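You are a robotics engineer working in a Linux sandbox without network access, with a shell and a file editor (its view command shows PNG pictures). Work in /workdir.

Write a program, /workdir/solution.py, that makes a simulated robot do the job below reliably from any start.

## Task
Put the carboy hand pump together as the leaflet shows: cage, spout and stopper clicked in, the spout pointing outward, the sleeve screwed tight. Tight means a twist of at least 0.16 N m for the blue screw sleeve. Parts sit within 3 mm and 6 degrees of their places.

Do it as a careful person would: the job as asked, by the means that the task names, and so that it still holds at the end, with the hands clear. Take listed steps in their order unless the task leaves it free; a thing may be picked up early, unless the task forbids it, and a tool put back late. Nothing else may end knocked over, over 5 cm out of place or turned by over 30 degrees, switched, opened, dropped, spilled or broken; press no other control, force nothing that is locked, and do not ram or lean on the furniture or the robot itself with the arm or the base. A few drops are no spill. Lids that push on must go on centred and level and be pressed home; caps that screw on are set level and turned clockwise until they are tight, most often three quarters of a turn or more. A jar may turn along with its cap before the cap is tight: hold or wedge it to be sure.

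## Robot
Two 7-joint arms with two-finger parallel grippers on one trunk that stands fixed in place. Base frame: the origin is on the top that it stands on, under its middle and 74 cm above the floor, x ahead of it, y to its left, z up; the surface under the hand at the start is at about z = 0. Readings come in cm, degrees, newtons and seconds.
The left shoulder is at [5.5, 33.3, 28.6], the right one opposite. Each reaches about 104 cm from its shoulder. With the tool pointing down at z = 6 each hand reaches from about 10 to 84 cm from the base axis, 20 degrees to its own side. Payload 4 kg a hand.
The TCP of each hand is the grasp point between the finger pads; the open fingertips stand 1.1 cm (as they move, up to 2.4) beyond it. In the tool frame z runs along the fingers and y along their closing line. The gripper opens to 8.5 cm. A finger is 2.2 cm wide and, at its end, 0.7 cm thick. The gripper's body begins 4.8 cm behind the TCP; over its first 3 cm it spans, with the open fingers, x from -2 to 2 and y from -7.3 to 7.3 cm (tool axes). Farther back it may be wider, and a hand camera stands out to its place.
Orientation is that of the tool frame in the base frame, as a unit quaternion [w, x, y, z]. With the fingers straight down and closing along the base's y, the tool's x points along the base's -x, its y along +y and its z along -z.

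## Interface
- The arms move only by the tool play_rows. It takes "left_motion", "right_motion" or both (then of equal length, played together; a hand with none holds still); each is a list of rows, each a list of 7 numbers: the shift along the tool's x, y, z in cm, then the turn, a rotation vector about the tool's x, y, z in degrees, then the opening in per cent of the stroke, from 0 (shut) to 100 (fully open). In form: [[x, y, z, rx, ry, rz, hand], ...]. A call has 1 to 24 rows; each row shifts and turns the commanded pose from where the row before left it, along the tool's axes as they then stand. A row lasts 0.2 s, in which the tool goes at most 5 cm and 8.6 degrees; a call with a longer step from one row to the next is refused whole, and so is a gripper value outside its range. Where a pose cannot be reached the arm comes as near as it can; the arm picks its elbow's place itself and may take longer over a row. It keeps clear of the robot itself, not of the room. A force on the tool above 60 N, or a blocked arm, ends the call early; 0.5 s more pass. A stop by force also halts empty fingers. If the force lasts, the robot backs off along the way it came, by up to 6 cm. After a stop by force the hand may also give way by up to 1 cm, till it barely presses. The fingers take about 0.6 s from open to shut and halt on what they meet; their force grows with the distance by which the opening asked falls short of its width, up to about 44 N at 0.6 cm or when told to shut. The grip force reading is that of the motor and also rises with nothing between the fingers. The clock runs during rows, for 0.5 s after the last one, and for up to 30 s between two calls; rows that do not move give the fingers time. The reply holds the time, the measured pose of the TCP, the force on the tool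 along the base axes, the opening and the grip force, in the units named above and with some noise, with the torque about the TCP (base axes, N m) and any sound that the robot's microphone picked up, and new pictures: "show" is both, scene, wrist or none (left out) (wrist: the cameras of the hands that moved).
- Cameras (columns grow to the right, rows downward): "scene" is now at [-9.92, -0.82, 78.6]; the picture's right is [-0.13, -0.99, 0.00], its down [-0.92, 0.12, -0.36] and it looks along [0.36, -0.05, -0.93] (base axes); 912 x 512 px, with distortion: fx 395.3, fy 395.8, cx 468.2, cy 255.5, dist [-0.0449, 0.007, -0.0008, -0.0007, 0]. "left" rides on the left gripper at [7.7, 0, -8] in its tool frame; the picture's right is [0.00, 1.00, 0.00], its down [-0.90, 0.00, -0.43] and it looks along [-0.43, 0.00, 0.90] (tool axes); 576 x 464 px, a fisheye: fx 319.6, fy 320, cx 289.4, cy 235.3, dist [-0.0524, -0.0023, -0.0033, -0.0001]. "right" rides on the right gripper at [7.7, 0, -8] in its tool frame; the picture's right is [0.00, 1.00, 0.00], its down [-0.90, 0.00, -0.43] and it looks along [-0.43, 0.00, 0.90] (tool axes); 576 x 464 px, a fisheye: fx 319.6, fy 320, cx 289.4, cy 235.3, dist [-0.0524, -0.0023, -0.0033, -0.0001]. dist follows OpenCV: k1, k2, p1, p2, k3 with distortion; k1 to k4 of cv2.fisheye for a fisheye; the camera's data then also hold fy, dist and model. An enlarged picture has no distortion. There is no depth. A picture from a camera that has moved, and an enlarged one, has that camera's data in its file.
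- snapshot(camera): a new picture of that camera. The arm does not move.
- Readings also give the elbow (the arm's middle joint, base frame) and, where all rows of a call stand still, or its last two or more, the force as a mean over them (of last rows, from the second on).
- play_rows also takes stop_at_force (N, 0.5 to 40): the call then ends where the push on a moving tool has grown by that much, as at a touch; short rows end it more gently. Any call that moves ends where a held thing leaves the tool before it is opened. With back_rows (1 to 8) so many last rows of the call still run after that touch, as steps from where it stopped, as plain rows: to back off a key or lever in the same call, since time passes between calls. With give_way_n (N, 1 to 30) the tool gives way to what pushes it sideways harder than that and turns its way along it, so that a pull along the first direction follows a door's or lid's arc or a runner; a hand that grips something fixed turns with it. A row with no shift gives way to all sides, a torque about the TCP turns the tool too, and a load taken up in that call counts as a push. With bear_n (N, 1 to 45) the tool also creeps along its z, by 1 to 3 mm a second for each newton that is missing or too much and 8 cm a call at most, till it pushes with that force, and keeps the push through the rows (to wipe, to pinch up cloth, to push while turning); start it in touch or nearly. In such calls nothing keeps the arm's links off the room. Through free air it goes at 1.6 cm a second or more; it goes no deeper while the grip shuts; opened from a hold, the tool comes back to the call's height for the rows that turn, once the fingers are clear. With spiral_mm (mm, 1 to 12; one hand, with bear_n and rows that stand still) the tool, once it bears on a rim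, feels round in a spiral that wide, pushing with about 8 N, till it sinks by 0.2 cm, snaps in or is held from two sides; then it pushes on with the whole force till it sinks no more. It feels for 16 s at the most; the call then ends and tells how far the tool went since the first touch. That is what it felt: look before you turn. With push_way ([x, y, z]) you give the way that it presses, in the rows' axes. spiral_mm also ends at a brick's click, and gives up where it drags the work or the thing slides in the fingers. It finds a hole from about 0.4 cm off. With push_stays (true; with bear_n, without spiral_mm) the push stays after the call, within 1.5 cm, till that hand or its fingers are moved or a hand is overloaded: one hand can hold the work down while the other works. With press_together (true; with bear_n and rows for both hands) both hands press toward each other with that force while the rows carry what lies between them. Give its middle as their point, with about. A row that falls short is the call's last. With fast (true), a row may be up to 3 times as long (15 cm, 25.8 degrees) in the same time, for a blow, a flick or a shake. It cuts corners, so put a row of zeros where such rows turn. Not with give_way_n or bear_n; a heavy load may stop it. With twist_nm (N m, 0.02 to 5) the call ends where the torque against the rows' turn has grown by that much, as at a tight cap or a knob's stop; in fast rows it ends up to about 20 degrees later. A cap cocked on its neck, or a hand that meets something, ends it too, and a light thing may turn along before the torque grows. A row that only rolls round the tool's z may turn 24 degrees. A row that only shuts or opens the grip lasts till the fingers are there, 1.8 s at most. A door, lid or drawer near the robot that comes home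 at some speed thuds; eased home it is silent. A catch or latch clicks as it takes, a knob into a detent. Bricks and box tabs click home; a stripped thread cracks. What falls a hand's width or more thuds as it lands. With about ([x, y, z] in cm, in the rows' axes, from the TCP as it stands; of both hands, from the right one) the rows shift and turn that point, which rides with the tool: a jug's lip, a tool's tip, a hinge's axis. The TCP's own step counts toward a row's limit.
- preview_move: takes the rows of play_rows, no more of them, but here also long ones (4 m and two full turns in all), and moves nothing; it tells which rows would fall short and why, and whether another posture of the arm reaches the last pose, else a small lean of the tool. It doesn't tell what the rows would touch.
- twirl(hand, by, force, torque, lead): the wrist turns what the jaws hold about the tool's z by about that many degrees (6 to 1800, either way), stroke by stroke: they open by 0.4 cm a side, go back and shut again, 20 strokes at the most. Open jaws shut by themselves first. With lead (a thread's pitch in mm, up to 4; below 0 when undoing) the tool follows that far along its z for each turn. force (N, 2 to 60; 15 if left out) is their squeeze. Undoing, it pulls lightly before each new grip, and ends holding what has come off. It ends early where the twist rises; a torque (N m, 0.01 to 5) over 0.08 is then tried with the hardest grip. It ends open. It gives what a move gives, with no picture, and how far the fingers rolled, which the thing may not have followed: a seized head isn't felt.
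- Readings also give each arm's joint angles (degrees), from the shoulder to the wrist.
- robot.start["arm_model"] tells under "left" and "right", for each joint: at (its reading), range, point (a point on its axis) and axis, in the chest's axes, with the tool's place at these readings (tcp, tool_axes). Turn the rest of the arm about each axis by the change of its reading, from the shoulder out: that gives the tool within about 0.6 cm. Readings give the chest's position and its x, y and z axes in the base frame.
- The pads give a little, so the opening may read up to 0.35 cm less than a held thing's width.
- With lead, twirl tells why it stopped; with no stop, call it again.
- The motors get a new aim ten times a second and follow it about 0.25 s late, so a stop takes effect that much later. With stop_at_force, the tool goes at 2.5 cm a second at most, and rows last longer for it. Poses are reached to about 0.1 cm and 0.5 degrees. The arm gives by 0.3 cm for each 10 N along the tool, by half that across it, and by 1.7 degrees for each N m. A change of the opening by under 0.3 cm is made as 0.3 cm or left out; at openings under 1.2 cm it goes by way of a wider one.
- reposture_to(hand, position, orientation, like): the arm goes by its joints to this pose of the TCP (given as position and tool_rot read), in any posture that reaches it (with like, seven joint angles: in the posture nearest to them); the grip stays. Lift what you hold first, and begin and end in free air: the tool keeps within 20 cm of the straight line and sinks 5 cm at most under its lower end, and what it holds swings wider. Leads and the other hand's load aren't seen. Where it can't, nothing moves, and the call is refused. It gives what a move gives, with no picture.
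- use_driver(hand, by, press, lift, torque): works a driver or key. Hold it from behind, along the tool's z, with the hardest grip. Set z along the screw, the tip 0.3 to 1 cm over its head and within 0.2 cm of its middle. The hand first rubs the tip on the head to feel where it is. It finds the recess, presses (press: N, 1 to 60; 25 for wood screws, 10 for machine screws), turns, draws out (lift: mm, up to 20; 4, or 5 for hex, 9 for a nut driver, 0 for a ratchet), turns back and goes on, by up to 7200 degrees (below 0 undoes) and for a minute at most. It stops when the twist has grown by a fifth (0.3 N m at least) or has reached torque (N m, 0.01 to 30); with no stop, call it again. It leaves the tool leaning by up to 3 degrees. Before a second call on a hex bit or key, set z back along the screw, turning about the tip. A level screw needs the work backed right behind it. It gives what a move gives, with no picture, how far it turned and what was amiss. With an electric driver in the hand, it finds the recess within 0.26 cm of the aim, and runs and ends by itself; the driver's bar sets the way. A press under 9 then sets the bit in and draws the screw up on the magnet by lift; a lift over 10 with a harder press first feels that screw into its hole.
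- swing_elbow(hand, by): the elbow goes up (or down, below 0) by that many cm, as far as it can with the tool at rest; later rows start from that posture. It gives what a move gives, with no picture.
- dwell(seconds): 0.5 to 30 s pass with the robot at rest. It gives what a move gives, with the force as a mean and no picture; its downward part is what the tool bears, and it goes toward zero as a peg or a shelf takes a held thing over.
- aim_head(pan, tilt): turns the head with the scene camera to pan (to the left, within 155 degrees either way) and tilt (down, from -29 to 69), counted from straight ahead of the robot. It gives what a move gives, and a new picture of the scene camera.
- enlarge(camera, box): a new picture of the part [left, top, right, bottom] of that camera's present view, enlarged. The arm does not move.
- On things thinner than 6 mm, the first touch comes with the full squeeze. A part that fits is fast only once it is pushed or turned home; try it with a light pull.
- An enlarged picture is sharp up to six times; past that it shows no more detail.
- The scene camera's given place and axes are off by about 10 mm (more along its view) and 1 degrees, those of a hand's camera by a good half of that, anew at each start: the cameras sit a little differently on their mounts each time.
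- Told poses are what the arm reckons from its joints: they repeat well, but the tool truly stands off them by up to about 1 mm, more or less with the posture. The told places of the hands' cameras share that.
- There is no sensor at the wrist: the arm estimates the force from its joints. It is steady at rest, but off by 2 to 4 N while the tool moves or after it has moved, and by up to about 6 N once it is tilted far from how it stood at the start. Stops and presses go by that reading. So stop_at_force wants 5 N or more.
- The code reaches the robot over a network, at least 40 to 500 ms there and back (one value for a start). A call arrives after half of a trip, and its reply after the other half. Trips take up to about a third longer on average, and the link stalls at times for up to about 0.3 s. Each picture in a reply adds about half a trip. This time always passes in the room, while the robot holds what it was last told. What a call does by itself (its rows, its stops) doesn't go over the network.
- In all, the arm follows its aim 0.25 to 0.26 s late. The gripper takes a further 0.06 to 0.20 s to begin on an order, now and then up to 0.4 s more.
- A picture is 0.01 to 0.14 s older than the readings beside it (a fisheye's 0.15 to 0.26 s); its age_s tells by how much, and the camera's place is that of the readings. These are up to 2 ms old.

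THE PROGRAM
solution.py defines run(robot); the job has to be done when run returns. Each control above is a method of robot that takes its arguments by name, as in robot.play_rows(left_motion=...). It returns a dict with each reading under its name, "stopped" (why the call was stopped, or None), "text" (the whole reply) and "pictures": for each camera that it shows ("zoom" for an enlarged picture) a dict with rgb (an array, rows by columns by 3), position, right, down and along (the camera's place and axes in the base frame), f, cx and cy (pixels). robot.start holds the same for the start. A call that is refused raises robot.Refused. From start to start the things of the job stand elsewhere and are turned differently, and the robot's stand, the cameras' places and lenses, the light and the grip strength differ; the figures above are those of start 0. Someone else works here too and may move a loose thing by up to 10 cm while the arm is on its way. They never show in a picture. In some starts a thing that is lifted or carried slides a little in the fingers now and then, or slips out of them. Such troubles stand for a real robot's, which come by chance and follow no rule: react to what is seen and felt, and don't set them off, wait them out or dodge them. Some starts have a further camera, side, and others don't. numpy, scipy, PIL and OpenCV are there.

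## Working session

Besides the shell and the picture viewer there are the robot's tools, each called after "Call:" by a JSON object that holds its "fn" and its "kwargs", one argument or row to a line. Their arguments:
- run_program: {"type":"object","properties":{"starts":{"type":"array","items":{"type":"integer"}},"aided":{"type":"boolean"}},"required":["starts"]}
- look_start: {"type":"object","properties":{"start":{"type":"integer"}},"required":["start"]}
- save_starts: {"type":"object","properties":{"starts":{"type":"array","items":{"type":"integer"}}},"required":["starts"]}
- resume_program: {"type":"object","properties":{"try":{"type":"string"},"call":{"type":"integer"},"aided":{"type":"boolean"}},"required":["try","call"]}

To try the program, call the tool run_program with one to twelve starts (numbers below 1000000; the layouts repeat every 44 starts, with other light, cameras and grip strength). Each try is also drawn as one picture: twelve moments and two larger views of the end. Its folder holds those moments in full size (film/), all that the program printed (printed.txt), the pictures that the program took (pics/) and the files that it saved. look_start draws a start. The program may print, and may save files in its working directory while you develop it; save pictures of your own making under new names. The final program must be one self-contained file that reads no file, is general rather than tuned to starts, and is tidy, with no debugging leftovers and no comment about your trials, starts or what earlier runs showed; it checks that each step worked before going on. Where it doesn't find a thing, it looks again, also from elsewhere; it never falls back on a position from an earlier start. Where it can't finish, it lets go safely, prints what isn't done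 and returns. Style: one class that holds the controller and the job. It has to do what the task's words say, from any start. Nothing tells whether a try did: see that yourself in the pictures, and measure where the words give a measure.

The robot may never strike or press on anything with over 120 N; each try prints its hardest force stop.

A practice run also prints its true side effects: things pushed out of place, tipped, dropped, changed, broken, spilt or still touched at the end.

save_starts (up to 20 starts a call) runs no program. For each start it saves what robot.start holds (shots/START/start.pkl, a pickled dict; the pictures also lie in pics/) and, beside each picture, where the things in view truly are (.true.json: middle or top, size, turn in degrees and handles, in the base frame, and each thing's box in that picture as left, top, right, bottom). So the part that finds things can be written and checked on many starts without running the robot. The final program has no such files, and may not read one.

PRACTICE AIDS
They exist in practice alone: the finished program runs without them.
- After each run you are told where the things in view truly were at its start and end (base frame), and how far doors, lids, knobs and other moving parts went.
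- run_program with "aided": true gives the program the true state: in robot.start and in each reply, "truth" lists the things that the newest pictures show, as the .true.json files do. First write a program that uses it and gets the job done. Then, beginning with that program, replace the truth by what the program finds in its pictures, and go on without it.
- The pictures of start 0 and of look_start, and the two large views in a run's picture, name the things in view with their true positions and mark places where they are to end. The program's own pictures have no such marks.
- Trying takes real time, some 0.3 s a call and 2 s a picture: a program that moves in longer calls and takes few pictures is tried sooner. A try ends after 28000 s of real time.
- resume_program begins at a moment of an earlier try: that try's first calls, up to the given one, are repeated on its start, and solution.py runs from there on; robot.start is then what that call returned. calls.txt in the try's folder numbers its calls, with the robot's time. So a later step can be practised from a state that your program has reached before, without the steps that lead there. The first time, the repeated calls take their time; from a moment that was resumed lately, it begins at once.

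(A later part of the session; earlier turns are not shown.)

```bash
cd /workdir; cat src/d_arm.py src/e_class.py
```

```text
def unfold_arm(model, chest):
    """The arm's joints as they stand with all readings at zero, in the base frame."""
    points, axes = np.array(model['point']), np.array(model['axis'])
    tcp = shift(*model['tcp'])
    tcp[:3, :3] = Rotation.from_matrix(np.transpose(model['tool_axes'])).as_matrix()
    for index, angle in enumerate(model['at']):
        back = shift(*points[index]) @ spin(*-angle * axes[index]) @ shift(*-points[index])
        points[index:], axes[index:], tcp = carry(back, points[index:]), axes[index:] @ back[:3, :3].T, back @ tcp
    points, tcp = points + chest, shift(*chest) @ tcp
    return Record(points=points, axes=axes, tcp=tcp, signs=np.sign(axes.sum(1)), limits=np.array(model['range']),
                  shoulder=np.r_[points[0, :2], points[1, 2]], lengths=np.diff([*points[[1, 3, 5], 2], tcp[2, 3]]))


def forward(arm, joints):
    """The TCP's pose and the elbow's place at these joint angles."""
    pose = np.eye(4)
    for index, (point, axis, angle) in enumerate(zip(arm.points, arm.axes, joints)):
        if index == 3:
            elbow = carry(pose, point)
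        pose = pose @ shift(*point) @ spin(*angle * axis) @ shift(*-point)
    return pose @ arm.tcp, elbow


def zyz(matrix, sign):
    """Angles about z, y and z that give these rotations, the middle one with this sign."""
    return np.degrees(np.stack([np.arctan2(sign * matrix[..., 1, 2], sign * matrix[..., 0, 2]),
                                sign * np.arccos(np.clip(matrix[..., 2, 2], -1, 1)),
                                np.arctan2(sign * matrix[..., 2, 1], -sign * matrix[..., 2, 0])], -1))


def postures(arm, poses):
    """Joint angles for each pose, with the elbow swung and the wrist flipped in several ways, and their strain.

    The strain is infinite where the pose is out of reach.
    """
    poses = np.array(poses)[:, None]
    upper, fore, hand = arm.lengths
    swing = np.radians(np.arange(-45, 46, 15))[:, None]
    span = poses[..., :3, 3] - hand * poses[..., :3, 2] - arm.shoulder
    length = norm(span, axis=-1, keepdims=True)
    ahead = span / length
    up = [0, 0, 1] - ahead[..., 2:] * ahead
    up /= norm(up, axis=-1, keepdims=True) + 1e-9
    rise = np.arccos(np.clip((upper ** 2 + length ** 2 - fore ** 2) / (2 * upper * length), -1, .999))
    first = np.cos(rise) * ahead + np.sin(rise) * (np.cos(swing) * up + np.sin(swing) * np.cross(ahead, up))
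    second = span - upper * first
    second /= norm(second, axis=-1, keepdims=True)
    hinge = np.cross(first, second)
    hinge /= norm(hinge, axis=-1, keepdims=True)
    shoulder = zyz(np.stack([np.cross(hinge, first), hinge, first], -1), np.sign(np.cross(first, hinge)[..., 2]))
    bend = np.degrees(np.arccos(np.clip((first * second).sum(-1, keepdims=True), -1, 1)))
    wrist = np.stack([np.cross(hinge, second), hinge, second], -2) @ poses[..., :3, :3] @ arm.tcp[:3, :3].T
    joints = np.hstack([np.concatenate([shoulder, bend, zyz(wrist, sign)], -1) for sign in (1, -1)]) * arm.signs
    room = np.minimum(joints - arm.limits[:, 0], arm.limits[:, 1] - joints) / [1, 1, 1, .4, 1.5, 1.5, 1.5]
    strain = (ramp(room, 25, 5) ** 2).sum(-1) + np.tile(swing[:, 0], 2) ** 2 * 2 + (joints[..., 4] / 250) ** 2
    strain += ramp(abs(joints[..., 5]), 22, 4) + ramp(joints[..., 3], 55, 25)
    return joints, np.where((room.min(-1) > 6) & (joints[..., 3] > 25), strain, np.inf)


def limb(start, end, radius):
    return spheres(np.linspace(start, end, int(norm(end - start) / 3) + 2), radius)


def arm_spheres(arm, tcp, elbow):
    """The arm from the upper arm to the gripper's back, as spheres."""
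    wrist, flange = carry(tcp, [(0, 0, -arm.lengths[2]), (0, 0, -20)])
    return np.r_[limb(arm.shoulder + .4 * (elbow - arm.shoulder), elbow, 5.5), limb(elbow, wrist, 5),
                 limb(wrist, flange, 4.7)]


def gripper_spheres(tcp, width):
    """The gripper's outside, as small spheres."""
    points = []
    for low, high in zip(*gripper_boxes(width)):
        block = grid(*(np.linspace(a, b, int((b - a) / 1.6) + 2) for a, b in zip(low, high)))
        points.append(block[((block == low) | (block == high)).any(1)])
    return spheres(carry(tcp, np.vstack(points)), .7)


def sphere_gap(some, others):
    """The narrowest gap between two sets of spheres."""
    return (cdist(some[:, :3], others[:, :3]) - some[:, 3:] - others[:, 3]).min(initial=np.inf)


def gripper_gap(tcp, width, obstacles, floor):
    """How much room the gripper has; its parts farther from the fingertips ask for more."""
    low, high = gripper_boxes(width)
    wanted = np.array([0, .05, .15, .3] * 2 + [.7] * 3)
    local = carry(inverse(tcp), obstacles[:, :3])
    near = (abs(local - [2, 0, -8]) - obstacles[:, 3:] < [12, 11, 14]).all(1)
    beyond = np.maximum(low - local[near, None], local[near, None] - high)
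    gaps = norm(np.maximum(beyond, 0), axis=2) + np.minimum(beyond.max(2), 0) - obstacles[near, 3:] - wanted
    heights = carry(tcp, box_corners(low, high))[..., 2].min(1) - floor - wanted
    return min(gaps.min(initial=3.), heights.min())


def raised(pose, height):
    return shift(z=height) @ pose


def twins(name, pose):
    """The poses in which the part looks and fits as in this one."""
    return [pose @ spin(z=angle) for angle in range(0, 1 if name == 'spout' else 360, 15)]


@cache
def grips(name, fitting=True):
    """Tool poses in the part's frame, each with its drawback: those for fitting it, or those for turning it over."""
    spec, found = PARTS[name], []
    surface = spheres(skin(SHAPES[name], .25), 0)
    tip, middle = fingertip(spec.width), spec.heights[-1] + .3
    for side in (0, 180, 90, 270) if name == 'spout' else (0,):
        for pitch, height, offset in product(range(-60, 61, 15), spec.heights, (.5, .1, -.3)):
            if pitch or offset == .5:
                found.append((abs(pitch) / 30 + (height - spec.heights[0]) / 2 + .5 - offset + (side % 180 > 0),
                              shift(z=height) @ tool(side, pitch) @ shift(-offset * np.sign(pitch), 0, -tip)))
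        for pitch, depth in product(range(-180, 180, 15), () if fitting else (.9, .4)):
            found.append((1.9 - depth, shift(z=middle) @ tool(side, pitch) @ shift(z=depth - tip)))
    return sorted((entry for entry in found if gripper_gap(entry[1], spec.width + .2, surface, -np.inf) > -.03),
                  key=lambda entry: entry[0])


def steadying(name):
    """Tool poses in the body's frame that steady the pump while this part goes on, and the width they pinch."""
    if name == 'stopper':
        return [shift(SPOUT_SOCKET, 0, height) @ tool(heading, pitch) @ shift(z=-fingertip(1.2))
                for height in (7.8, 8.8) for heading, pitch in ((180, 15), (180, 30), (0, -30))], 1.2
    return [shift(VENT_SOCKET, 0, 4.7) @ tool(0, pitch) @ shift(z=.8 - fingertip(1.6)) for pitch in (45, 35, 52)], 1.6


def sleeve_grips(body, height):
    """Upright tool poses round the sleeve when its lower end is at this height."""
    return [body @ shift(z=height + 2.8) @ tool(heading) @ shift(z=-fingertip(6)) for heading in range(0, 360, 15)]


class Setback(Exception):
    """A step did not work out as it should."""


class PumpFitter:
    """The controller of both arms, and the job."""

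    def __init__(self, robot):
        self.robot, self.state = robot, robot.start
        self.arms = {hand: unfold_arm(self.state['arm_model'][hand], self.state['chest position']) for hand in OTHER}
        self.opening = {hand: STROKE for hand in OTHER}
        self.mount = {hand: np.zeros(6) for hand in OTHER}
        self.held = {hand: None for hand in OTHER}
        self.rest = {hand: self.best_posture(hand, shift(28, self.side(hand) * 33, 36) @ tool(self.side(hand) * 130))
                     for hand in OTHER}
        self.lens, self.gains = {}, {}
        self.poses, self.fitted, self.clicked = {}, {}, {}
        self.leaflet, self.trays, self.stand, self.top = None, [], None, None
        self.snaps, self.tight = 0, False

    # Readings and single calls

    def call(self, control, **arguments):
        try:
            reply = getattr(self.robot, control)(**arguments)
        except self.robot.Refused as refusal:
            raise Setback(f'{control} was refused: {refusal}') from refusal
        if 'left_position' in reply:
            self.state = reply
        self.snaps += sum('snap' in line for line in reply['text'].split('\n') if line.startswith('heard'))
        return reply

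    @staticmethod
    def side(hand):
        return 1 if hand == 'left' else -1

    def tcp(self, hand):
        w, x, y, z = self.state[f'{hand}_tool_rot']
        pose = shift(*self.state[f'{hand}_position'])
        pose[:3, :3] = Rotation.from_quat([x, y, z, w]).as_matrix()
        return pose

    def joints(self, hand):
        return np.array(self.state[f'{hand}_joint angles'])

    def width(self, hand):
        return self.state[f'{hand}_gripper_width']

    def force(self, hand):
        return np.array(self.state[f'{hand}_ft_force'])

    def play(self, hand, steps, **options):
        """Plays rows with the present opening; tells why they were stopped, if they were."""
        rows = [[*map(float, step), 100 * self.opening[hand] / STROKE] for step in steps]
        for first in range(0, len(rows), 24):
            stopped = self.call('play_rows', **{f'{hand}_motion': rows[first:first + 24]}, **options)['stopped']
            if stopped:
                return stopped
        return None

    def set_jaws(self, hand, opening):
        self.opening[hand] = float(min(opening, STROKE))
        self.play(hand, np.zeros((2, 6)))

    def glide(self, hand, target, step=2., **options):
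        """Takes the tool straight to the target."""
        way = inverse(self.tcp(hand)) @ target
        turn = Rotation.from_matrix(way[:3, :3]).as_rotvec(degrees=True)
        count = int(max(norm(way[:3, 3]) / step, norm(turn) / 6)) + 1
        return self.play(hand, [np.r_[way[:3, 3] @ spin(*turn * row / count)[:3, :3], turn] / count
                                for row in range(count)], **options)

    def ease(self, hand, target, step=.5):
        """Glides to a target that should be reached without touching anything."""
        if self.glide(hand, target, step, stop_at_force=9) or norm(difference(self.tcp(hand), target)[:3]) > .5:
            raise Setback(f'the {hand} hand did not get through')

    def rise(self, hand, height):
        self.glide(hand, raised(self.tcp(hand), height))

    def bear_down(self, hand, force, steps=np.zeros((5, 6)), **options):
        return self.play(hand, steps, bear_n=force, push_way=(-self.tcp(hand)[2, :3]).tolist(), **options)

    # What stands in the way

    def floor(self, pose):
        """Height of the surface under a pose."""
        return TRAY_FLOOR * any((abs(carry(inverse(tray), pose[:3, 3])[:2]) < TRAY).all() for tray in self.trays)

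    def pump(self):
        """The body and the parts fitted so far, in the body's frame."""
        return SHAPES['body'] + [solid for name, seat in self.fitted.items() for solid in placed(seat, SHAPES[name])]

    def solids(self, name):
        return self.pump() if name == 'body' else SHAPES[name]

    def surface(self, name, pose=None):
        """Points all over a loose part, or over the pump as far as it is built."""
        extra = [carry(seat, SKINS[each]) for each, seat in self.fitted.items() if name == 'body']
        return carry(self.poses[name] if pose is None else pose, np.vstack([SKINS[name], *extra]))

    def obstacles(self, without=(), **moved):
        """Everything but the arms, as spheres."""
        found = [limb(np.zeros(3), np.array([0, 0, 80]), 5)]
        found += [limb(arm.shoulder * [1, 1, 0], arm.shoulder, 5.5) for arm in self.arms.values()]
        found += [spheres(self.surface(name, pose), .03)
                  for name, pose in {**self.poses, **moved}.items() if name not in without]
        found += [spheres(carry(tray, frame_points(TRAY[0] - .2, TRAY[1] - .2, 1.0)), .35) for tray in self.trays]
        if self.leaflet is not None:
            board = grid(0, np.arange(-20, 21, 2), np.arange(0, 27, 1.6))
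            found.append(spheres(carry(self.leaflet, board + board[:, 2:] * [LEAFLET_SLOPE, 0, 0] + [.5, 0, 0]), 1.8))
        if self.stand is not None:
            found.append(spheres(carry(self.stand, SPOUT_STAND), .1))
        return np.vstack(found)

    def arm_at(self, hand, joints, width=STROKE, pose=None):
        """A whole arm in this posture, as spheres; pose is the exact place of its tool."""
        tcp, elbow = forward(self.arms[hand], joints)
        tcp = tcp if pose is None else pose
        return np.r_[arm_spheres(self.arms[hand], tcp, elbow) + [0, 0, 0, 1], gripper_spheres(tcp, width)]

    def arm_now(self, hand):
        return self.arm_at(hand, self.joints(hand), self.width(hand))

    def room(self, hand, tcp, elbow, width, obstacles):
        """The narrowest gap between this arm and the obstacles."""
        floor = 28 if self.top is None else self.floor(tcp)
        links = sphere_gap(arm_spheres(self.arms[hand], tcp, elbow), obstacles[obstacles[:, 2] > 12])
        return min(gripper_gap(tcp, width, obstacles, floor), links - .5)

    # Moving through free air

    def best_posture(self, hand, pose):
        joints, strain = postures(self.arms[hand], [pose])
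        return joints[0, strain[0].argmin()]

    def posture_near(self, hand, pose, like):
        """The posture for this pose that is nearest to the given one; None if it is out of reach."""
        joints, strain = postures(self.arms[hand], [pose])
        change = np.where(np.isfinite(strain[0]), norm(joints[0] - like, axis=1), np.inf)
        return joints[0, change.argmin()] if np.isfinite(change.min()) else None

    def stance(self, hand, poses, widths, obstacles, hover, along=False, roll=0, least=.1):
        """The best of these tool poses that the hand can go into from hover above; None if none will do.

        With along, it goes in along the tool's z instead; with roll, the wrist must be able to turn on by that much.
        """
        def back(pose, distance):
            return pose @ shift(z=-distance) if along else raised(pose, distance)

        arm, best = self.arms[hand], None
        indices = [index for index, pose in enumerate(poses) if pose[2, 2] < -.42 and abs(pose[2, 1]) < .2]
        if not indices:
            return None
        joints, strain = postures(arm, [poses[index] for index in indices])
        above, strain_above = postures(arm, [back(poses[index], hover) for index in indices])
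        costs = strain + strain_above / 2 + ramp(abs(above - joints).max(2), 20, 45) * 3
        costs[(abs(above - joints).max(2) > 45) | (abs(joints[..., 6] + roll * arm.signs[6]) > 166)] = np.inf
        for row in np.argsort(costs.min(1)):
            column, pose = costs[row].argmin(), poses[indices[row]]
            if costs[row, column] >= (best.cost if best else np.inf):
                break
            elbow, gap = forward(arm, joints[row, column])[1], np.inf
< truncated lines 299-346 >
... hops; pose is the exact place of the tool there."""
        arm, path = self.arms[hand], self.route(hand, goal)
        if path is None:
            raise Setback(f'no free way for the {hand} arm')
        hops = []
        for first, second in zip(path, path[1:]):
            distance = norm(difference(forward(arm, first)[0], forward(arm, second)[0])[:3])
            count = int(max(distance / 16, (abs(second - first) / [30, 30, 40, 30, 50, 40, 70]).max())) + 1
            hops += list(np.linspace(first, second, count + 1)[1:])
        for joints in hops:
            target = pose if joints is hops[-1] and pose is not None else forward(arm, joints)[0]
            x, y, z, w = Rotation.from_matrix(target[:3, :3]).as_quat().tolist()
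            reply = self.call('reposture_to', hand=hand, position=target[:3, 3].tolist(), orientation=[w, x, y, z],
                              like=joints.tolist())
            if reply['stopped']:
                raise Setback(f'the {hand} arm was stopped: {reply["stopped"]}')

    def park(self, hand):
        if abs(self.joints(hand) - self.rest[hand]).max() > 12:
            self.travel(hand, self.rest[hand])

    def parked(self, hand):
        return self.arm_at(hand, self.rest[hand])

    # Seeing

    def view(self, hand, picture):
        told = shift(*picture['position'])
        told[:3, :3] = Rotation.from_matrix(np.transpose([picture[k] for k in ('right', 'down', 'along')])).as_matrix()
        if hand not in self.gains:
            self.gains[hand] = white_balance(picture['rgb'])
        return Record(rgb=np.float32(picture['rgb'] * self.gains[hand]), hand=hand, tcp=self.tcp(hand),
                      width=self.width(hand), told=told, eye=told @ nudge(np.eye(4), self.mount[hand]),
                      focal=np.array([picture['f'], picture.get('fy', picture['f'])]),
                      centre=np.array([picture['cx'], picture['cy']]), dist=picture.get('dist'))

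    def snapshot(self, hand):
        view = self.lens[hand] = self.view(hand, self.call('snapshot', camera=hand)['pictures'][hand])
        lit = cv2.erode(np.uint8(cv2.blur(view.rgb.max(2), (5, 5)) > 14), np.ones((7, 7), np.uint8))
        view.valid = np.float32(lit * ~finger_mask(view))
        view.maps = colour_maps(view)
        return view

    def zoom(self, hand, points, margin):
        """An enlarged view of these points, with a margin round them."""
        lens = self.lens[hand]
        eye = self.tcp(hand) @ inverse(lens.tcp) @ lens.told @ nudge(np.eye(4), self.mount[hand])
        size = np.array(lens.rgb.shape[1::-1])
        pixels = np.clip(project(lens, points, eye), 0, size)
        half = np.ptp(pixels, axis=0).max() / 2 + margin * lens.focal[0] / norm(points.mean(0) - eye[:3, 3])
        half = int(np.clip(half, 48, size.min() / 2 - 30))
        middle = np.int32(np.clip((pixels.min(0) + pixels.max(0)) / 2, half, size - half))
        reply = self.call('enlarge', camera=hand, box=[*(middle - half).tolist(), *(middle + half).tolist()])
        return self.view(hand, reply['pictures']['zoom'])

    def loads(self):
        """The solids of whatever the hands hold."""
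        return [solid for hand, load in self.held.items() if load
                for solid in placed(self.tcp(hand) @ load.pose, SHAPES[load.name])]

    def recognise(self, view, name, guesses, reach, slack=None):
        """The best fit of the part near one of the guessed poses; None if the view does not show it."""
        solids, maps, others = self.solids(name), colour_maps(view, 4), self.loads()
        blind = .5 * np.float32(finger_mask(view, 4) | (silhouette(view, others, 4) > 0))
        evidence = [np.maximum(image, blind) for image in maps[PARTS[name].colour]]
        if name == 'body' and self.fitted:
            evidence = [np.max([image, *evidence, *maps['red'], *maps['pale']], 0) for image in maps['white']]
        matches = [match_colour(view, evidence, solids, guess, reach) for guess in guesses]
        fits = []
        for pose, _, _ in sorted(matches, key=lambda match: -match[1])[:4]:
            pose, area, share = match_colour(view, evidence, solids, pose, 1)
            if share < .15:
                continue
            turns = name in ('body', 'spout') or abs(pose[2, 2]) < .99
            lift = .05 if name == 'body' else .15
            fit = fit_edges(view, solids, pose, slack or [1, 1, lift, .2, .2, 10 if turns else .1], others=others)
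            fit.share = share
            if fit.quality > .5:
                fits.append(fit)
        return max(fits, key=lambda fit: fit.score * (1 + fit.share), default=None)

    def guesses(self, name, place):
        """All the ways in which the part may rest with its middle at this place."""
        spot = shift(place[0], place[1])
        return [raised(spot @ rest, self.floor(spot)) for rest in resting_poses(name)]

    def look_at(self, hand, name, margin=1.5):
        """Looks at a part where it was last seen and notes its pose; tells how far off that is."""
        pose = self.poses[name]
        points = self.surface(name)
        view = self.zoom(hand, points, margin)
        fit = self.recognise(view, name, [pose], margin + 2)
        if fit is None or fit.quality < .72:
            again = self.recognise(view, name, self.guesses(name, points.mean(0)), margin + 4)
            fit = max(filter(None, (fit, again)), key=lambda each: each.score, default=None)
        if fit is None:
            del self.poses[name]
            raise Setback(f'the {name} is not where it was')
        self.note_pose(name, fit.pose)
        return difference(pose, fit.pose)

    def note_pose(self, name, pose):
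        self.poses[name] = pose
        if name == 'spout' and lean_of(pose) < 10:
            self.stand = pose

    def find_furniture(self, views):
        """Finds the leaflet and the trays, and where the table is bare."""
        def evidence(images, height):
            return from_above(views, [2 * image - 1 for image in images], height)

        wood = [view.maps['wood'] for view in views]
        paper = [view.maps['neutral'] * ramp(view.maps['light'] / np.median(view.maps['light'][tone > .5]), 1.05, 1.3)
                 if (tone > .5).any() else tone for view, tone in zip(views, wood)]
        across, sides = np.arange(-20, 20.5), [-23, -22, 22, 23]
        pose, score = match_outline([(evidence(wood, 0), grid([-1, -2], across)),
                                     (evidence(paper, 1), grid(LEAFLET_SLOPE, across)),
                                     (evidence(paper, 4), grid(4 * LEAFLET_SLOPE, across)),
                                     (evidence(wood, 4), grid(4 * LEAFLET_SLOPE + np.arange(-1, 2), sides))],
                                    range(0, 360, 3))
        self.leaflet = pose if score > .55 else self.leaflet
        if self.leaflet is not None:
            board = grid(0, np.linspace(-21.5, 21.5, 12), np.linspace(.3, 27, 8))
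            board = carry(self.leaflet, board + board[:, 2:] * [LEAFLET_SLOPE, 0, 0])
            for view in views:
                cv2.fillConvexPoly(view.valid, cv2.convexHull(np.int32(project(view, board))), 0)
        inner, outer, self.trays = -evidence(wood, .8), evidence(wood, .8), []
        top = np.uint8(evidence(wood, 0) > .3)
        for _ in range(2):
            pose, score = match_outline(
                [(inner, np.vstack([frame_points(TRAY[0] - band, TRAY[1] - band) for band in (.5, 1.5)])),
                 (outer, np.vstack([frame_points(TRAY[0] + band, TRAY[1] + band) for band in (.5, 1.5)]))],
                range(0, 180, 2))
            if score > .4:
                self.trays.append(pose)
                within = (abs(carry(inverse(pose), TABLE)[..., :2]) < TRAY).all(2)
                inner[within], top[within] = -1, 1
        top = cv2.morphologyEx(top, cv2.MORPH_OPEN, np.ones((7, 7), np.uint8))
        self.top = cv2.morphologyEx(top, cv2.MORPH_CLOSE, np.ones((25, 25), np.uint8))

    def on_table(self, place):
        cell = np.int32(2 * (place[:2] - TABLE[0, 0, :2]))
        return (cell >= 0).all() and (cell < self.top.shape).all() and self.top[tuple(cell)]

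    def patches(self, view, colour):
        """The patches of this colour that the view shows on the table: their places and sizes."""
        found = []
        for image in view.maps[colour]:
            mask = cv2.morphologyEx(np.uint8(image > .5), cv2.MORPH_CLOSE, np.ones((3, 3), np.uint8))
            count, labels, boxes, middles = cv2.connectedComponentsWithStats(mask)
            for label in range(1, count):
                place = on_level(view, middles[label], 1.5 if colour == 'red' else 3.5)
                scale = norm(place - view.eye[:3, 3]) / view.focal[0]
                area, size = boxes[label, 4] * scale ** 2, boxes[label, 2:4].max() * scale
                if not (.7 if colour == 'red' else 3) < area < 130 or size > 18 or not self.on_table(place):
                    continue
                patch = labels == label
                near, far = (cv2.dilate(np.uint8(patch), np.ones((span, span), np.uint8)) for span in (3, 7))
                grey = view.maps['light'] * view.maps['neutral']
                stands_out = colour != 'white' or grey[patch].mean() > 1.22 * np.percentile(grey[far > near], 70)
                if stands_out and view.valid[patch].mean() > .6 and area > size * .6 * (colour == 'white'):
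                    found.append(Record(view=view, place=place, size=size))
        return found

    def search(self, views, names):
        """Looks for these parts among the coloured patches of the views, and notes those that it finds."""
        found = []
        for colour in sorted({PARTS[name].colour for name in names}):
            seen = [self.surface(name) for name in self.poses]
            for patch in sorted((patch for view in views for patch in self.patches(view, colour)),
                                key=lambda patch: norm(patch.place - patch.view.eye[:3, 3]) - patch.size):
                if any(norm(each - patch.place, axis=1).min() < min(2.2, 14 - patch.size) for each in seen):
                    continue
                close = self.zoom(patch.view.hand, patch.place[None], patch.size / 2 + 3)
                for name in names:
                    fit = (colour == PARTS[name].colour
                           and self.recognise(close, name, self.guesses(name, patch.place), 7))
                    if fit and fit.quality > .62 and fit.share > .3:
                        found.append((fit, name))
                        seen.append(self.surface(name, fit.pose))
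        for fit, name in sorted(found, key=lambda entry: -entry[0].quality * (1 + entry[0].share)):
            if name not in self.poses and all(
                    cdist(self.surface(name, fit.pose), self.surface(each)).min(1).mean() > 1 for each in self.poses):
                self.note_pose(name, fit.pose)

    def go_and_look(self, hand, x, y, height=36):
        """Takes a hand to an overview with its camera aimed about at (x, y) and gives its picture."""
        poses = [shift(x, y, height) @ tool(heading) @ shift(6) for heading in range(0, 360, 15)]
        joints, strain = postures(self.arms[hand], poses)
        strain += np.array([abs(wrap(heading)) / 45 for heading in range(0, 360, 15)])[:, None]
        row, column = np.unravel_index(strain.argmin(), strain.shape)
        if not np.isfinite(strain[row, column]):
            raise Setback(f'the {hand} hand cannot look there')
        self.travel(hand, joints[row, column], poses[row])
        return self.snapshot(hand)

    def survey(self, names):
        """Finds the furniture and these parts, from more places if need be."""
        for name in names:
            self.poses.pop(name, None)
        views = []
        for hand in sorted(OTHER, key=lambda hand: self.side(hand) * self.tcp(hand)[1, 3]):
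            views.append(self.go_and_look(hand, 34, self.side(hand) * 19))
        self.find_furniture(views)
        self.search(views, names)
        for hand, x, y in (('right', 60, -8), ('left', 60, 12), ('right', 36, -40), ('left', 36, 40),
                           ('right', 28, -2), ('left', 28, 2), ('right', 60, -35), ('left', 60, 35)):
            missing = [name for name in names if name not in self.poses]
            if not missing and self.leaflet is not None:
                return
            try:
                self.park(OTHER[hand])
                views.append(self.go_and_look(hand, x, y))
            except Setback:
                continue
            self.find_furniture(views)
            self.search(views[-1:], missing)

    def calibrate(self, hand):
        """Works out how the hand's camera truly sits, from several views of the body."""
        self.park(OTHER[hand])
        fits, headings, start = [], [], self.poses['body']
        obstacles = np.r_[self.obstacles(), self.parked(OTHER[hand])]
        for distance, pitch, aside in ((20, 0, 7), (12, 0, -5), (11, 0, 0), (12, -30, 0), (12, 25, 0)):
            options = [heading for heading in range(0, 360, 15)
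                       if len(headings) != 2 or abs(wrap(heading - headings[1])) > 110]
            middle = shift(*self.poses['body'][:2, 3], 4)
            stance = self.stance(hand, [middle @ tool(heading, pitch) @ shift(0, aside, -distance)
                                        for heading in options], [STROKE], obstacles, 1, least=1.5)
            if stance is None:
                continue
            headings.append(options[stance.index])
            self.travel(hand, stance.joints, stance.pose)
            view = self.zoom(hand, self.surface('body'), 1.5)
            fit = self.recognise(view, 'body', [self.poses['body']], 4, slack=[1, 1, 1, 2, 2, 5])
            if fit is None or norm(difference(start, fit.pose)[:3]) > 3:
                raise Setback('the body is not where it was')
            fits.append(fit_edges(view, self.pump(), fit.pose, [1, 1, 1, 2, 2, 5], reach=.15))

        def misses(unknown):
            mount, (x, y, yaw), wobble = unknown[:6], unknown[6:9], unknown[9:].reshape(-1, 3)
            found = [mount / .8, wobble[0] / .05, wobble[1:].ravel() / .05]
            for fit, offset in zip(fits, wobble[1:] + wobble[0]):
                points = carry(nudge(start, np.r_[offset + [x, y, 0], 0, 0, yaw]), fit.points)
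                pixels = project(fit.view, points, fit.view.told @ nudge(np.eye(4), mount))
                found.append(((pixels - fit.pixels) * fit.across).sum(1) * fit.hit / 3)
            return np.concatenate(found)

        result = least_squares(misses, np.zeros(12 + 3 * len(fits)), loss='soft_l1')
        if len(fits) < 3 or np.sqrt(np.mean(result.fun ** 2)) > .3 or abs(result.x[9:]).max() > .3:
            raise Setback('the views of the body do not agree')
        self.mount[hand] = result.x[:6]
        self.poses['body'] = nudge(start, np.r_[result.x[6:8], 0, 0, 0, result.x[8]])
```

```bash
cd /workdir; cat src/f_job.py
```

```text
    # Planning

    def picking(self, hand, name, grip, obstacles):
        """The stance in which the hand takes the part with this grip; None if there is none."""
        spec, pose = PARTS[name], self.poses[name]
        hover = max(4, self.surface(name)[:, 2].max() - carry(pose @ grip, [0, 0, fingertip(spec.width)])[2] + 2.5)
        return self.stance(hand, [twin @ grip for twin in twins(name, pose)], [spec.width + 1.3, spec.width + .3],
                           obstacles, hover)

    def steadier(self, hand, name, body, obstacles):
        """The stance in which this hand steadies the pump; None if there is none."""
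        poses, width = steadying(name)
        return self.stance(hand, [body @ pose for pose in poses], [width + 1.6], obstacles, 6, along=True)

    def placing(self, hand, name, grip, turn, memory):
        """The stance in which the hand seats the part once the pump is turned by turn; None if there is none."""
        spec, body = PARTS[name], self.poses['body'] @ spin(z=turn)
        if (hand, turn) not in memory:
            obstacles, hold = self.obstacles([name], body=body), None
            if name in STEADIED:
                hold = self.steadier(OTHER[hand], name, body, np.r_[obstacles, self.parked(hand)])
            other = hold and self.arm_at(OTHER[hand], hold.joints, 3, hold.pose) + [0, 0, 0, .6]
            memory[hand, turn] = hold, np.r_[obstacles, self.parked(OTHER[hand]) if hold is None else other]
        hold, obstacles = memory[hand, turn]
        if name in STEADIED and hold is None:
            return None
        stance = self.stance(hand, [twin @ grip for twin in twins(name, body @ spec.seat)],
                             [spec.width + .9, spec.width + .1], obstacles, spec.entry + 3)
        if stance:
            stance.hold, stance.turn = hold, turn
            stance.cost += (hold.cost if hold else 0) + (turn != 0) * (1 + abs(turn) / 180)
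        return stance

    def plan(self, name):
        """The best way to take the part and seat it in one go; None if there is none."""
        obstacles = {hand: np.r_[self.obstacles(), self.parked(OTHER[hand])] for hand in OTHER}
        turns = sorted(range(-165, 181, 15), key=abs) if name in STEADIED else [0]
        best, memory = Record(cost=np.inf), {}
        for (drawback, grip), hand in product(grips(name), OTHER):
            pick = drawback < best.cost and self.picking(hand, name, grip, obstacles[hand])
            for turn in turns if pick else ():
                if drawback + pick.cost + (turn != 0) >= best.cost:
                    break
                place = self.placing(hand, name, grip, turn, memory)
                if place and drawback + pick.cost + place.cost < best.cost:
                    best = Record(cost=drawback + pick.cost + place.cost, hand=hand, grip=grip, pick=pick, turn=turn)
        return best if np.isfinite(best.cost) else None

    def free_spots(self, name, near):
        """Resting poses for the part at free places on the table, the upright and the near ones first."""
        if name == 'spout' and self.stand is not None:
            yield self.stand
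        obstacles, size = self.obstacles([name]), np.ptp(SKINS[name], axis=0).max() / 2
        obstacles, spots = obstacles[obstacles[:, 2] < 12], []
        for place in sorted(grid(np.arange(18, 66, 2.), np.arange(-44, 45, 2.)), key=lambda spot: norm(spot - near)):
            gap = (norm(obstacles[:, :2] - place[:2], axis=1) - obstacles[:, 3]).min()
            if (gap > size + 3 and all(norm(place - spot) > 9 for spot in spots)
                    and all(self.on_table(place + offset) for offset in grid([-6, 6], [-6, 6]))):
                spots.append(place)
        for low, high in ((0, 10), (60, 120)):
            for place in spots[:8] if name != 'spout' or low else ():
                yield from (pose for pose in self.guesses(name, place)[::1] if low <= lean_of(pose) < high
                            and (low == 0 or round(yaw_of(pose @ spin(y=-90))) % 45 == 0))

    def plans_from(self, name, pose):
        """Whether the part could be fitted in one go if it rested in this pose."""
        now, self.poses[name] = self.poses[name], pose
        plan, self.poses[name] = self.plan(name), now
        return plan is not None

    # Handling parts

    def pick(self, hand, name, grip, stance):
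        spec = PARTS[name]
        self.park(OTHER[hand])
        self.set_jaws(hand, spec.width + 1.3)
        self.travel(hand, stance.above, stance.hover)
        self.look_at(hand, name)
        twin = twins(name, self.poses[name])[stance.index]
        target, hover = twin @ grip, stance.hover[2, 3] - stance.pose[2, 3]
        change = difference(stance.pose, target)
        if norm(change[:3]) > .6 or norm(change[3:]) > 8:
            raise Setback(f'the {name} has moved')
        self.glide(hand, raised(target, hover))
        self.ease(hand, target)
        self.set_jaws(hand, 0)
        del self.poses[name]
        if abs(self.width(hand) - spec.width) > .35:
            raise Setback(f'the fingers missed the {name}')
        pose = inverse(self.tcp(hand)) @ twin
        self.held[hand] = Record(name=name, pose=shift(y=-carry(pose, [0, 0, spec.heights[-1]])[1]) @ pose)
        self.glide(hand, raised(self.tcp(hand), hover), 1)
        self.check_hold(hand)

    def check_hold(self, hand):
        """Makes sure that the hand still has its part, and sees how it sits in the fingers."""
        load = self.held[hand]
        if abs(self.width(hand) - PARTS[load.name].width) > .45:
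            raise Setback(f'the {load.name} has slipped')
        tcp = self.tcp(hand)
        pose = tcp @ load.pose
        fit = self.fit_held(self.zoom(hand, carry(pose, SKINS[load.name]), .9), load.name, pose)
        if fit is None:
            raise Setback(f'the {load.name} does not sit right in the fingers')
        load.pose = inverse(tcp) @ fit.pose

    def fit_held(self, view, name, pose):
        """The fit of a part between the fingers: as it was gripped or, if that does not match, slid or swung."""
        best = fit_edges(view, SHAPES[name], pose, [.3, .1, .06, .3, 1, .3], view.tcp, reach=.15)
        pivot = view.tcp @ shift(z=fingertip(view.width) - .6)
        starts = [(0, 0, 0)] if best.quality > .8 else product((0, -.5, .5), (0, .5), (0, -15, 15))
        for x, z, swing in starts:
            start = pivot @ shift(x, 0, z) @ spin(y=swing) @ inverse(pivot) @ pose
            fit = fit_edges(view, SHAPES[name], start, [.6, .1, .6, 1, 15, 2], view.tcp, reach=.3)
            if fit.quality > best.quality + .06:
                best = fit
        return best if best.quality > .5 else None

    def let_go(self, hand, height, along=False):
        """Opens the fingers a little and draws the hand back."""
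        self.set_jaws(hand, self.width(hand) + 1)
        self.held[hand] = None
        self.glide(hand, self.tcp(hand) @ shift(z=-height) if along else raised(self.tcp(hand), height), 1.5)

    def put_down(self, hand, goal):
        """Sets the held part down in this resting pose, if the hand can; tells whether it did."""
        name, width = self.held[hand].name, self.width(hand)
        stance = self.stance(hand, [twin @ inverse(self.held[hand].pose) for twin in twins(name, goal)],
                             [width + 1, width + .1], np.r_[self.obstacles(), self.parked(OTHER[hand])], 5)
        if stance is None:
            return False
        self.travel(hand, stance.above, stance.hover)
        self.check_hold(hand)
        target = twins(name, goal)[stance.index] @ inverse(self.held[hand].pose)
        self.glide(hand, raised(target, 2.5))
        self.glide(hand, raised(target, -.05), .2, stop_at_force=6)
        self.let_go(hand, 7)
        self.poses[name] = goal
        self.look_at(hand, name)
        return True

    def relay(self, name):
        """Moves the part to a pose from which it can be fitted, or at least turns it further upright."""
        lean, spec = lean_of(self.poses[name]), PARTS[name]
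        clutter = {hand: np.r_[self.obstacles([name]), self.parked(OTHER[hand])] for hand in OTHER}
        own = spheres(self.surface(name), .03)
        picks = [(drawback + pick.cost, hand, grip, pick)
                 for (drawback, grip), hand in product(grips(name, False), OTHER)
                 for pick in [self.picking(hand, name, grip, np.r_[clutter[hand], own])] if pick]
        picks.sort(key=lambda entry: entry[0])
        for goal in self.free_spots(name, self.poses[name][:3, 3]) if picks else ():
            for _, hand, grip, pick in picks:
                if self.stance(hand, [twin @ grip for twin in twins(name, goal)], [spec.width + 1], clutter[hand], 5,
                               least=.15):
                    if lean_of(goal) > lean - 45 and not self.plans_from(name, goal):
                        break
                    self.pick(hand, name, grip, pick)
                    if not self.put_down(hand, goal):
                        raise Setback(f'the {name} cannot be set down as planned')
                    return
        raise Setback(f'there is no way to take the {name}')

    def steady(self, hand, name, stance):
        """Pinches the pump so that it stays put while the other hand works."""
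        poses, width = steadying(name)
        self.set_jaws(hand, width + 1.6)
        self.travel(hand, stance.above, stance.hover)
        change = self.look_at(hand, 'body')
        if norm(change[:3]) > 1 or abs(change[5]) > 12:
            raise Setback('the body has moved')
        target = self.poses['body'] @ poses[stance.index]
        self.glide(hand, target @ shift(z=-5))
        self.ease(hand, target)
        self.set_jaws(hand, 0)
        if abs(self.width(hand) - width) > .35:
            raise Setback('the steadying hand missed its hold')

    def press(self, hand, limit):
        """Pushes down harder and harder till something snaps in; tells whether it did."""
        snaps = self.snaps
        for force in range(12, limit + 1, 6):
            self.bear_down(hand, force)
            if self.snaps > snaps:
                break
        self.rise(hand, .03 * force)
        return self.snaps > snaps

    def press_with_tips(self, name):
        """Presses a part home with shut fingertips; tells whether it snapped in."""
        top = self.poses['body'] @ PARTS[name].seat @ shift(*PRESS_POINTS[name])
        options = []
        for hand in OTHER:
            if self.opening[hand]:
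                other = self.parked(OTHER[hand]) if self.opening[OTHER[hand]] else self.arm_now(OTHER[hand])
                poses = [top @ shift(z=.4 + abs(pitch) / 50) @ tool(heading, pitch) @ shift(z=-fingertip(0))
                         for pitch in (0, 20, -20) for heading in range(0, 360, 15)]
                options.append((hand, self.stance(hand, poses, [0], np.r_[self.obstacles(), other], 3)))
        hand, stance = min(options, key=lambda option: option[1].cost if option[1] else np.inf)
        if stance is None:
            raise Setback(f'no hand can press on the {name}')
        if self.opening[OTHER[hand]]:
            self.park(OTHER[hand])
        self.travel(hand, stance.above, stance.hover)
        change = self.look_at(hand, 'body')
        if norm(change[:3]) > 1:
            raise Setback('the body has moved')
        self.set_jaws(hand, 0)
        target = shift(*change[:2]) @ stance.pose
        self.glide(hand, raised(target, .8))
        self.glide(hand, raised(target, -1), .2, stop_at_force=6)
        snapped = self.press(hand, 45)
        self.rise(hand, 4)
        self.set_jaws(hand, 4)
        return snapped

    def carry_to_pump(self, hand):
        """Brings the held part above its seat; gives the stance."""
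        name = self.held[hand].name
        for _ in range(3):
            stance = self.placing(hand, name, inverse(self.held[hand].pose), 0, {})
            if stance is None:
                break
            self.travel(hand, stance.above, stance.hover)
            change = self.look_at(hand, 'body')
            if norm(change[:3]) < .8 and abs(change[5]) < 8:
                return stance
        raise Setback(f'the {name} cannot be brought to its seat')

    def insert(self, hand, stance):
        """Lines the held part up with its seat by sight and lowers it in, feeling for the hole if it catches."""
        load = self.held[hand]
        spec = PARTS[load.name]
        for attempt in range(3):
            for height in (spec.entry + 1.2, spec.entry + .5):
                self.check_hold(hand)
                self.look_at(hand, 'body')
                seat = twins(load.name, self.poses['body'] @ spec.seat)[stance.index]
                self.glide(hand, raised(seat @ inverse(load.pose), height), .7)
            target = seat @ inverse(load.pose)
            self.glide(hand, raised(target, spec.entry + .3))
            self.glide(hand, raised(target, -.2), .15, stop_at_force=6)
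            if attempt and self.tcp(hand)[2, 3] - target[2, 3] > spec.slack:
                self.bear_down(hand, 9, np.zeros((2, 6)), spiral_mm=2 + attempt)
            if self.tcp(hand)[2, 3] - target[2, 3] < spec.slack:
                return
            self.glide(hand, raised(target, spec.entry + 1.2), .5)
        raise Setback(f'the {load.name} does not go in')

    def seat_error(self, hand, name):
        """How far a part on the pump is seen to be from its seat, in the body's axes."""
        seat = self.fitted[name]
        self.look_at(hand, 'body')
        body = self.poses['body']
        view = self.zoom(hand, carry(body @ seat, SKINS[name]), 1.2)
        others = [solid for each, pose in {'body': np.eye(4), **self.fitted}.items() if each != name
                  for solid in placed(body @ pose, SHAPES[each])]
        slack = [.05, .05, .5, 2, 2, 10 if name == 'spout' else .1]
        fit = max((fit_edges(view, SHAPES[name], raised(body @ seat, height), slack, others=others)
                   for height in (0, .35, .7)), key=lambda each: each.quality)
        return difference(PARTS[name].seat, inverse(body) @ fit.pose), fit.quality

    # Turning the sleeve and the pump

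    def grip_sleeve(self, hand, stance):
        self.set_jaws(hand, 7.6)
        self.travel(hand, stance.above, stance.hover)
        change = self.look_at(hand, 'body')
        if norm(change[:3]) > 1 or abs(change[5]) > 12:
            raise Setback('the body has moved')
        target = shift(*change[:2]) @ stance.pose
        self.glide(hand, raised(target, 5))
        self.ease(hand, target)

    def close_on_sleeve(self, hand):
        self.set_jaws(hand, 0)
        if abs(self.width(hand) - PARTS['sleeve'].width) > .35:
            raise Setback('the fingers missed the sleeve')

    @staticmethod
    def rolls(angle, step=20):
        """Rows that roll the tool by this angle: clockwise from above, when it points down."""
        count = int(abs(angle) / step) + 1
        return np.tile([0, 0, 0, 0, 0, angle / count], (count, 1))

    def twist(self, angle):
        """Turns the sleeve clockwise with one hand, by this angle or a part of it; gives both turns as seen."""
        poses, around = sleeve_grips(self.poses['body'], self.fitted['sleeve'][2, 3]), self.obstacles(['body'])
        for roll in angle * np.array([1, .6, .3]):
            options = []
            for hand in OTHER:
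                clear = [pose for pose in poses if all(gripper_gap(pose @ spin(z=part), 7.6, around, 0) > .5
                                                       for part in np.linspace(0, roll, 7))]
                stance = self.stance(hand, clear, [7.6], np.r_[self.obstacles(), self.parked(OTHER[hand])], 5.5,
                                     roll=roll)
                if stance:
                    options.append((stance.cost + norm(self.tcp(hand)[:3, 3] - stance.pose[:3, 3]) / 40, hand, stance))
            if options:
                break
        else:
            raise Setback('no hand can turn the sleeve')
        _, hand, stance = min(options, key=lambda option: option[0])
        self.park(OTHER[hand])
        self.grip_sleeve(hand, stance)
        self.close_on_sleeve(hand)
        if self.tight:
            self.play(hand, self.rolls(roll, 10))
        else:
            self.bear_down(hand, 7, self.rolls(roll))
        self.let_go(hand, 5.5)
        before = self.poses['body']
        self.poses['body'] = before @ spin(z=-roll * self.tight)
        self.look_at(hand, 'body')
        followed = (yaw_of(before) - yaw_of(self.poses['body']) - roll / 2 + 180) % 360 - 180 + roll / 2
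        if not self.tight:
            self.run_down(roll - followed)
        return roll, followed

    def run_down(self, angle):
        """Notes that the sleeve went on by this angle."""
        self.fitted['sleeve'] = shift(z=max(SLEEVE_HOME, self.fitted['sleeve'][2, 3] - angle / 360 * THREAD_PITCH))

    def turn_pump(self, yaw):
        """Turns the pump on the table by its sleeve; clockwise only while that is not tight."""
        for _ in range(8):
            angle = wrap(yaw_of(self.poses['body']) - yaw)
            if abs(angle) < 7:
                return
            self.twist(angle if self.tight else min(angle % 360, 270))
        raise Setback('the pump does not turn')

    def tightening(self, turn):
        """The hands and stances for tightening once the pump is turned by turn; None if there are none."""
        body, options = self.poses['body'] @ spin(z=turn), []
        obstacles, poses = self.obstacles(body=body), sleeve_grips(body, self.fitted['sleeve'][2, 3])
        for hand in OTHER:
            hold = self.steadier(OTHER[hand], 'sleeve', body, np.r_[obstacles, self.parked(hand)])
            if hold:
                around = np.r_[obstacles, self.arm_at(OTHER[hand], hold.joints, 3, hold.pose) + [0, 0, 0, .6]]
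                start = self.stance(hand, poses[14:15], [7.6], around, 5.5, roll=TIGHTENING_STROKE)
                if start and self.stance(hand, poses[10:11], [7.6], around, 5.5):
                    options.append(Record(cost=hold.cost + start.cost + (turn != 0), hand=hand, hold=hold,
                                          start=start, turn=turn))
        return min(options, key=lambda option: option.cost, default=None)

    def wind_up(self, hand):
        """One stroke against the steadying hand, which gauges the twist; tells whether the sleeve came tight."""
        other, loads, turned = OTHER[hand], [], 0
        across = self.poses['body'][:3, 1]
        self.close_on_sleeve(hand)
        self.rise(hand, -.12)
        idle = self.force(other) @ across
        while turned < TIGHTENING_STROKE:
            step = 4 if loads and loads[-1] > 1.5 or not loads else 10
            self.play(hand, self.rolls(step))
            turned += step
            loads.append(self.force(other) @ across - idle)
            if loads[-1] > TIGHT_PUSH:
                break
        self.set_jaws(hand, 7.6)
        self.run_down(turned)
        if loads[-1] <= TIGHT_PUSH:
            self.play(hand, self.rolls(-turned))
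            self.rise(hand, .12)
        return loads[-1] > TIGHT_PUSH

    def screw_sleeve(self):
        """Runs the sleeve down till the body turns along, then tightens it against the other hand."""
        for _ in range(8):
            roll, followed = self.twist(270)
            if followed > roll / 3 and self.fitted['sleeve'][2, 3] < SLEEVE_HOME + .5:
                break
        for _ in range(3):
            options = filter(None, map(self.tightening, range(0, 360, 15)))
            plan = min(options, key=lambda option: option.cost, default=None)
            if plan is None:
                raise Setback('the hands cannot get at the pump together')
            if plan.turn:
                self.turn_pump(yaw_of(self.poses['body']) + plan.turn)
            plan = self.tightening(0)
            if plan:
                break
        else:
            raise Setback('the pump does not stand right for tightening')
        hand, other = plan.hand, OTHER[plan.hand]
        self.park(hand)
        self.steady(other, 'sleeve', plan.hold)
        self.grip_sleeve(hand, plan.start)
        tight = any(self.wind_up(hand) for _ in range(25))
        self.rise(hand, 5.5)
        self.let_go(other, 6, along=True)
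        self.fitted['sleeve'] = shift(z=SLEEVE_HOME)
        error, _ = self.seat_error(hand, 'sleeve')
        if not tight or error[2] + PARTS['sleeve'].seat[2, 3] > SLEEVE_HOME + .3:
            raise Setback('the sleeve does not screw home')
        self.tight = True

    # The job

    def fetch(self, name):
        """Takes the part up in a grip that it can be seated with; gives the hand."""
        for _ in range(5):
            plan = self.plan(name)
            if plan is None:
                self.relay(name)
            elif plan.turn:
                self.turn_pump(yaw_of(self.poses['body']) + plan.turn)
            else:
                self.pick(plan.hand, name, plan.grip, plan.pick)
                return plan.hand
        raise Setback(f'the {name} cannot be taken up')

    def fit(self, name):
        """Takes a part to its seat and leaves it there."""
        spec, hand = PARTS[name], self.fetch(name)
        stance = self.carry_to_pump(hand)
        if stance.hold:
            self.steady(OTHER[hand], name, stance.hold)
        snaps = self.snaps
        self.insert(hand, stance)
        if stance.hold and self.snaps == snaps:
            self.press(hand, 36)
        self.let_go(hand, max(4, np.ptp(SKINS[name][:, 2]) - spec.heights[0] + 2))
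        self.fitted[name] = spec.seat
        self.clicked[name] = self.snaps > snaps
        if stance.hold:
            self.let_go(OTHER[hand], 6, along=True)
        self.seat_error(hand, name)

    def step(self, name):
        """Does what is still to do for one part."""
        missing = [each for each in PARTS if each not in self.poses and each not in self.fitted]
        if missing:
            self.survey(missing)
        if 'body' not in self.poses or name not in self.poses and name not in self.fitted:
            raise Setback('it or the body is not to be seen')
        if name not in self.fitted:
            self.fit(name)
        if name == 'sleeve':
            self.screw_sleeve()
        if PARTS[name].clicks and not self.clicked[name]:
            self.clicked[name] = self.press_with_tips(name)
            if not self.clicked[name]:
                raise Setback('it does not click in')

    def free_hands(self):
        """Sets down whatever the hands hold, opens them and lifts them clear."""
        for hand in sorted(OTHER, key=lambda each: self.held[each] is not None):
            load = self.held[hand]
            if load and self.width(hand) > .5:
                self.rise(hand, max(0, 15 - carry(self.tcp(hand) @ load.pose, SKINS[load.name])[:, 2].min()))
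                self.park(OTHER[hand])
                place = self.tcp(hand)[:3, 3] * [1, 1, 0]
                if not any(self.put_down(hand, goal) for goal in self.free_spots(load.name, place)):
                    raise Setback(f'there is no place to set the {load.name} down')
            elif self.tcp(hand)[2, 3] < 17:
                self.set_jaws(hand, max(self.opening[hand], self.width(hand) + 1))
                self.glide(hand, self.tcp(hand) @ shift(z=-3), 1, stop_at_force=15)
                self.rise(hand, max(0, 17 - self.tcp(hand)[2, 3]))
            self.held[hand] = None
            self.set_jaws(hand, max(self.opening[hand], 4))

    def persist(self, what, action, tries):
        """Does the action, starting afresh after each setback; tells whether it got done."""
        for _ in range(tries):
            try:
                action()
                return True
            except Setback as trouble:
                print(f'{what}: {trouble}')
            try:
                self.free_hands()
            except Setback as trouble:
                print(f'{what}: {trouble}')
        return False

    def get_ready(self):
        """Lifts the hands over the leaflet, finds the body and calibrates both cameras on it."""
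        for hand in OTHER:
            if self.top is None:
                self.rise(hand, max(0, 35 - self.tcp(hand)[2, 3]))
        self.survey(['body'])
        if 'body' not in self.poses or self.leaflet is None:
            raise Setback('the body or the leaflet is not to be seen')
        for hand in OTHER:
            if not self.mount[hand].any():
                self.calibrate(hand)

    def work(self):
        todo = list(ORDER)
        if self.persist('looking round', self.get_ready, 4):
            while todo and self.persist(todo[0], lambda: self.step(todo[0]), 8):
                todo.pop(0)
        self.persist('drawing back', lambda: [self.park(hand) for hand in OTHER], 2)
        print(f'Not done: {", ".join(todo)}.' if todo else 'The pump is put together.')


def run(robot):
    PumpFitter(robot).work()
```

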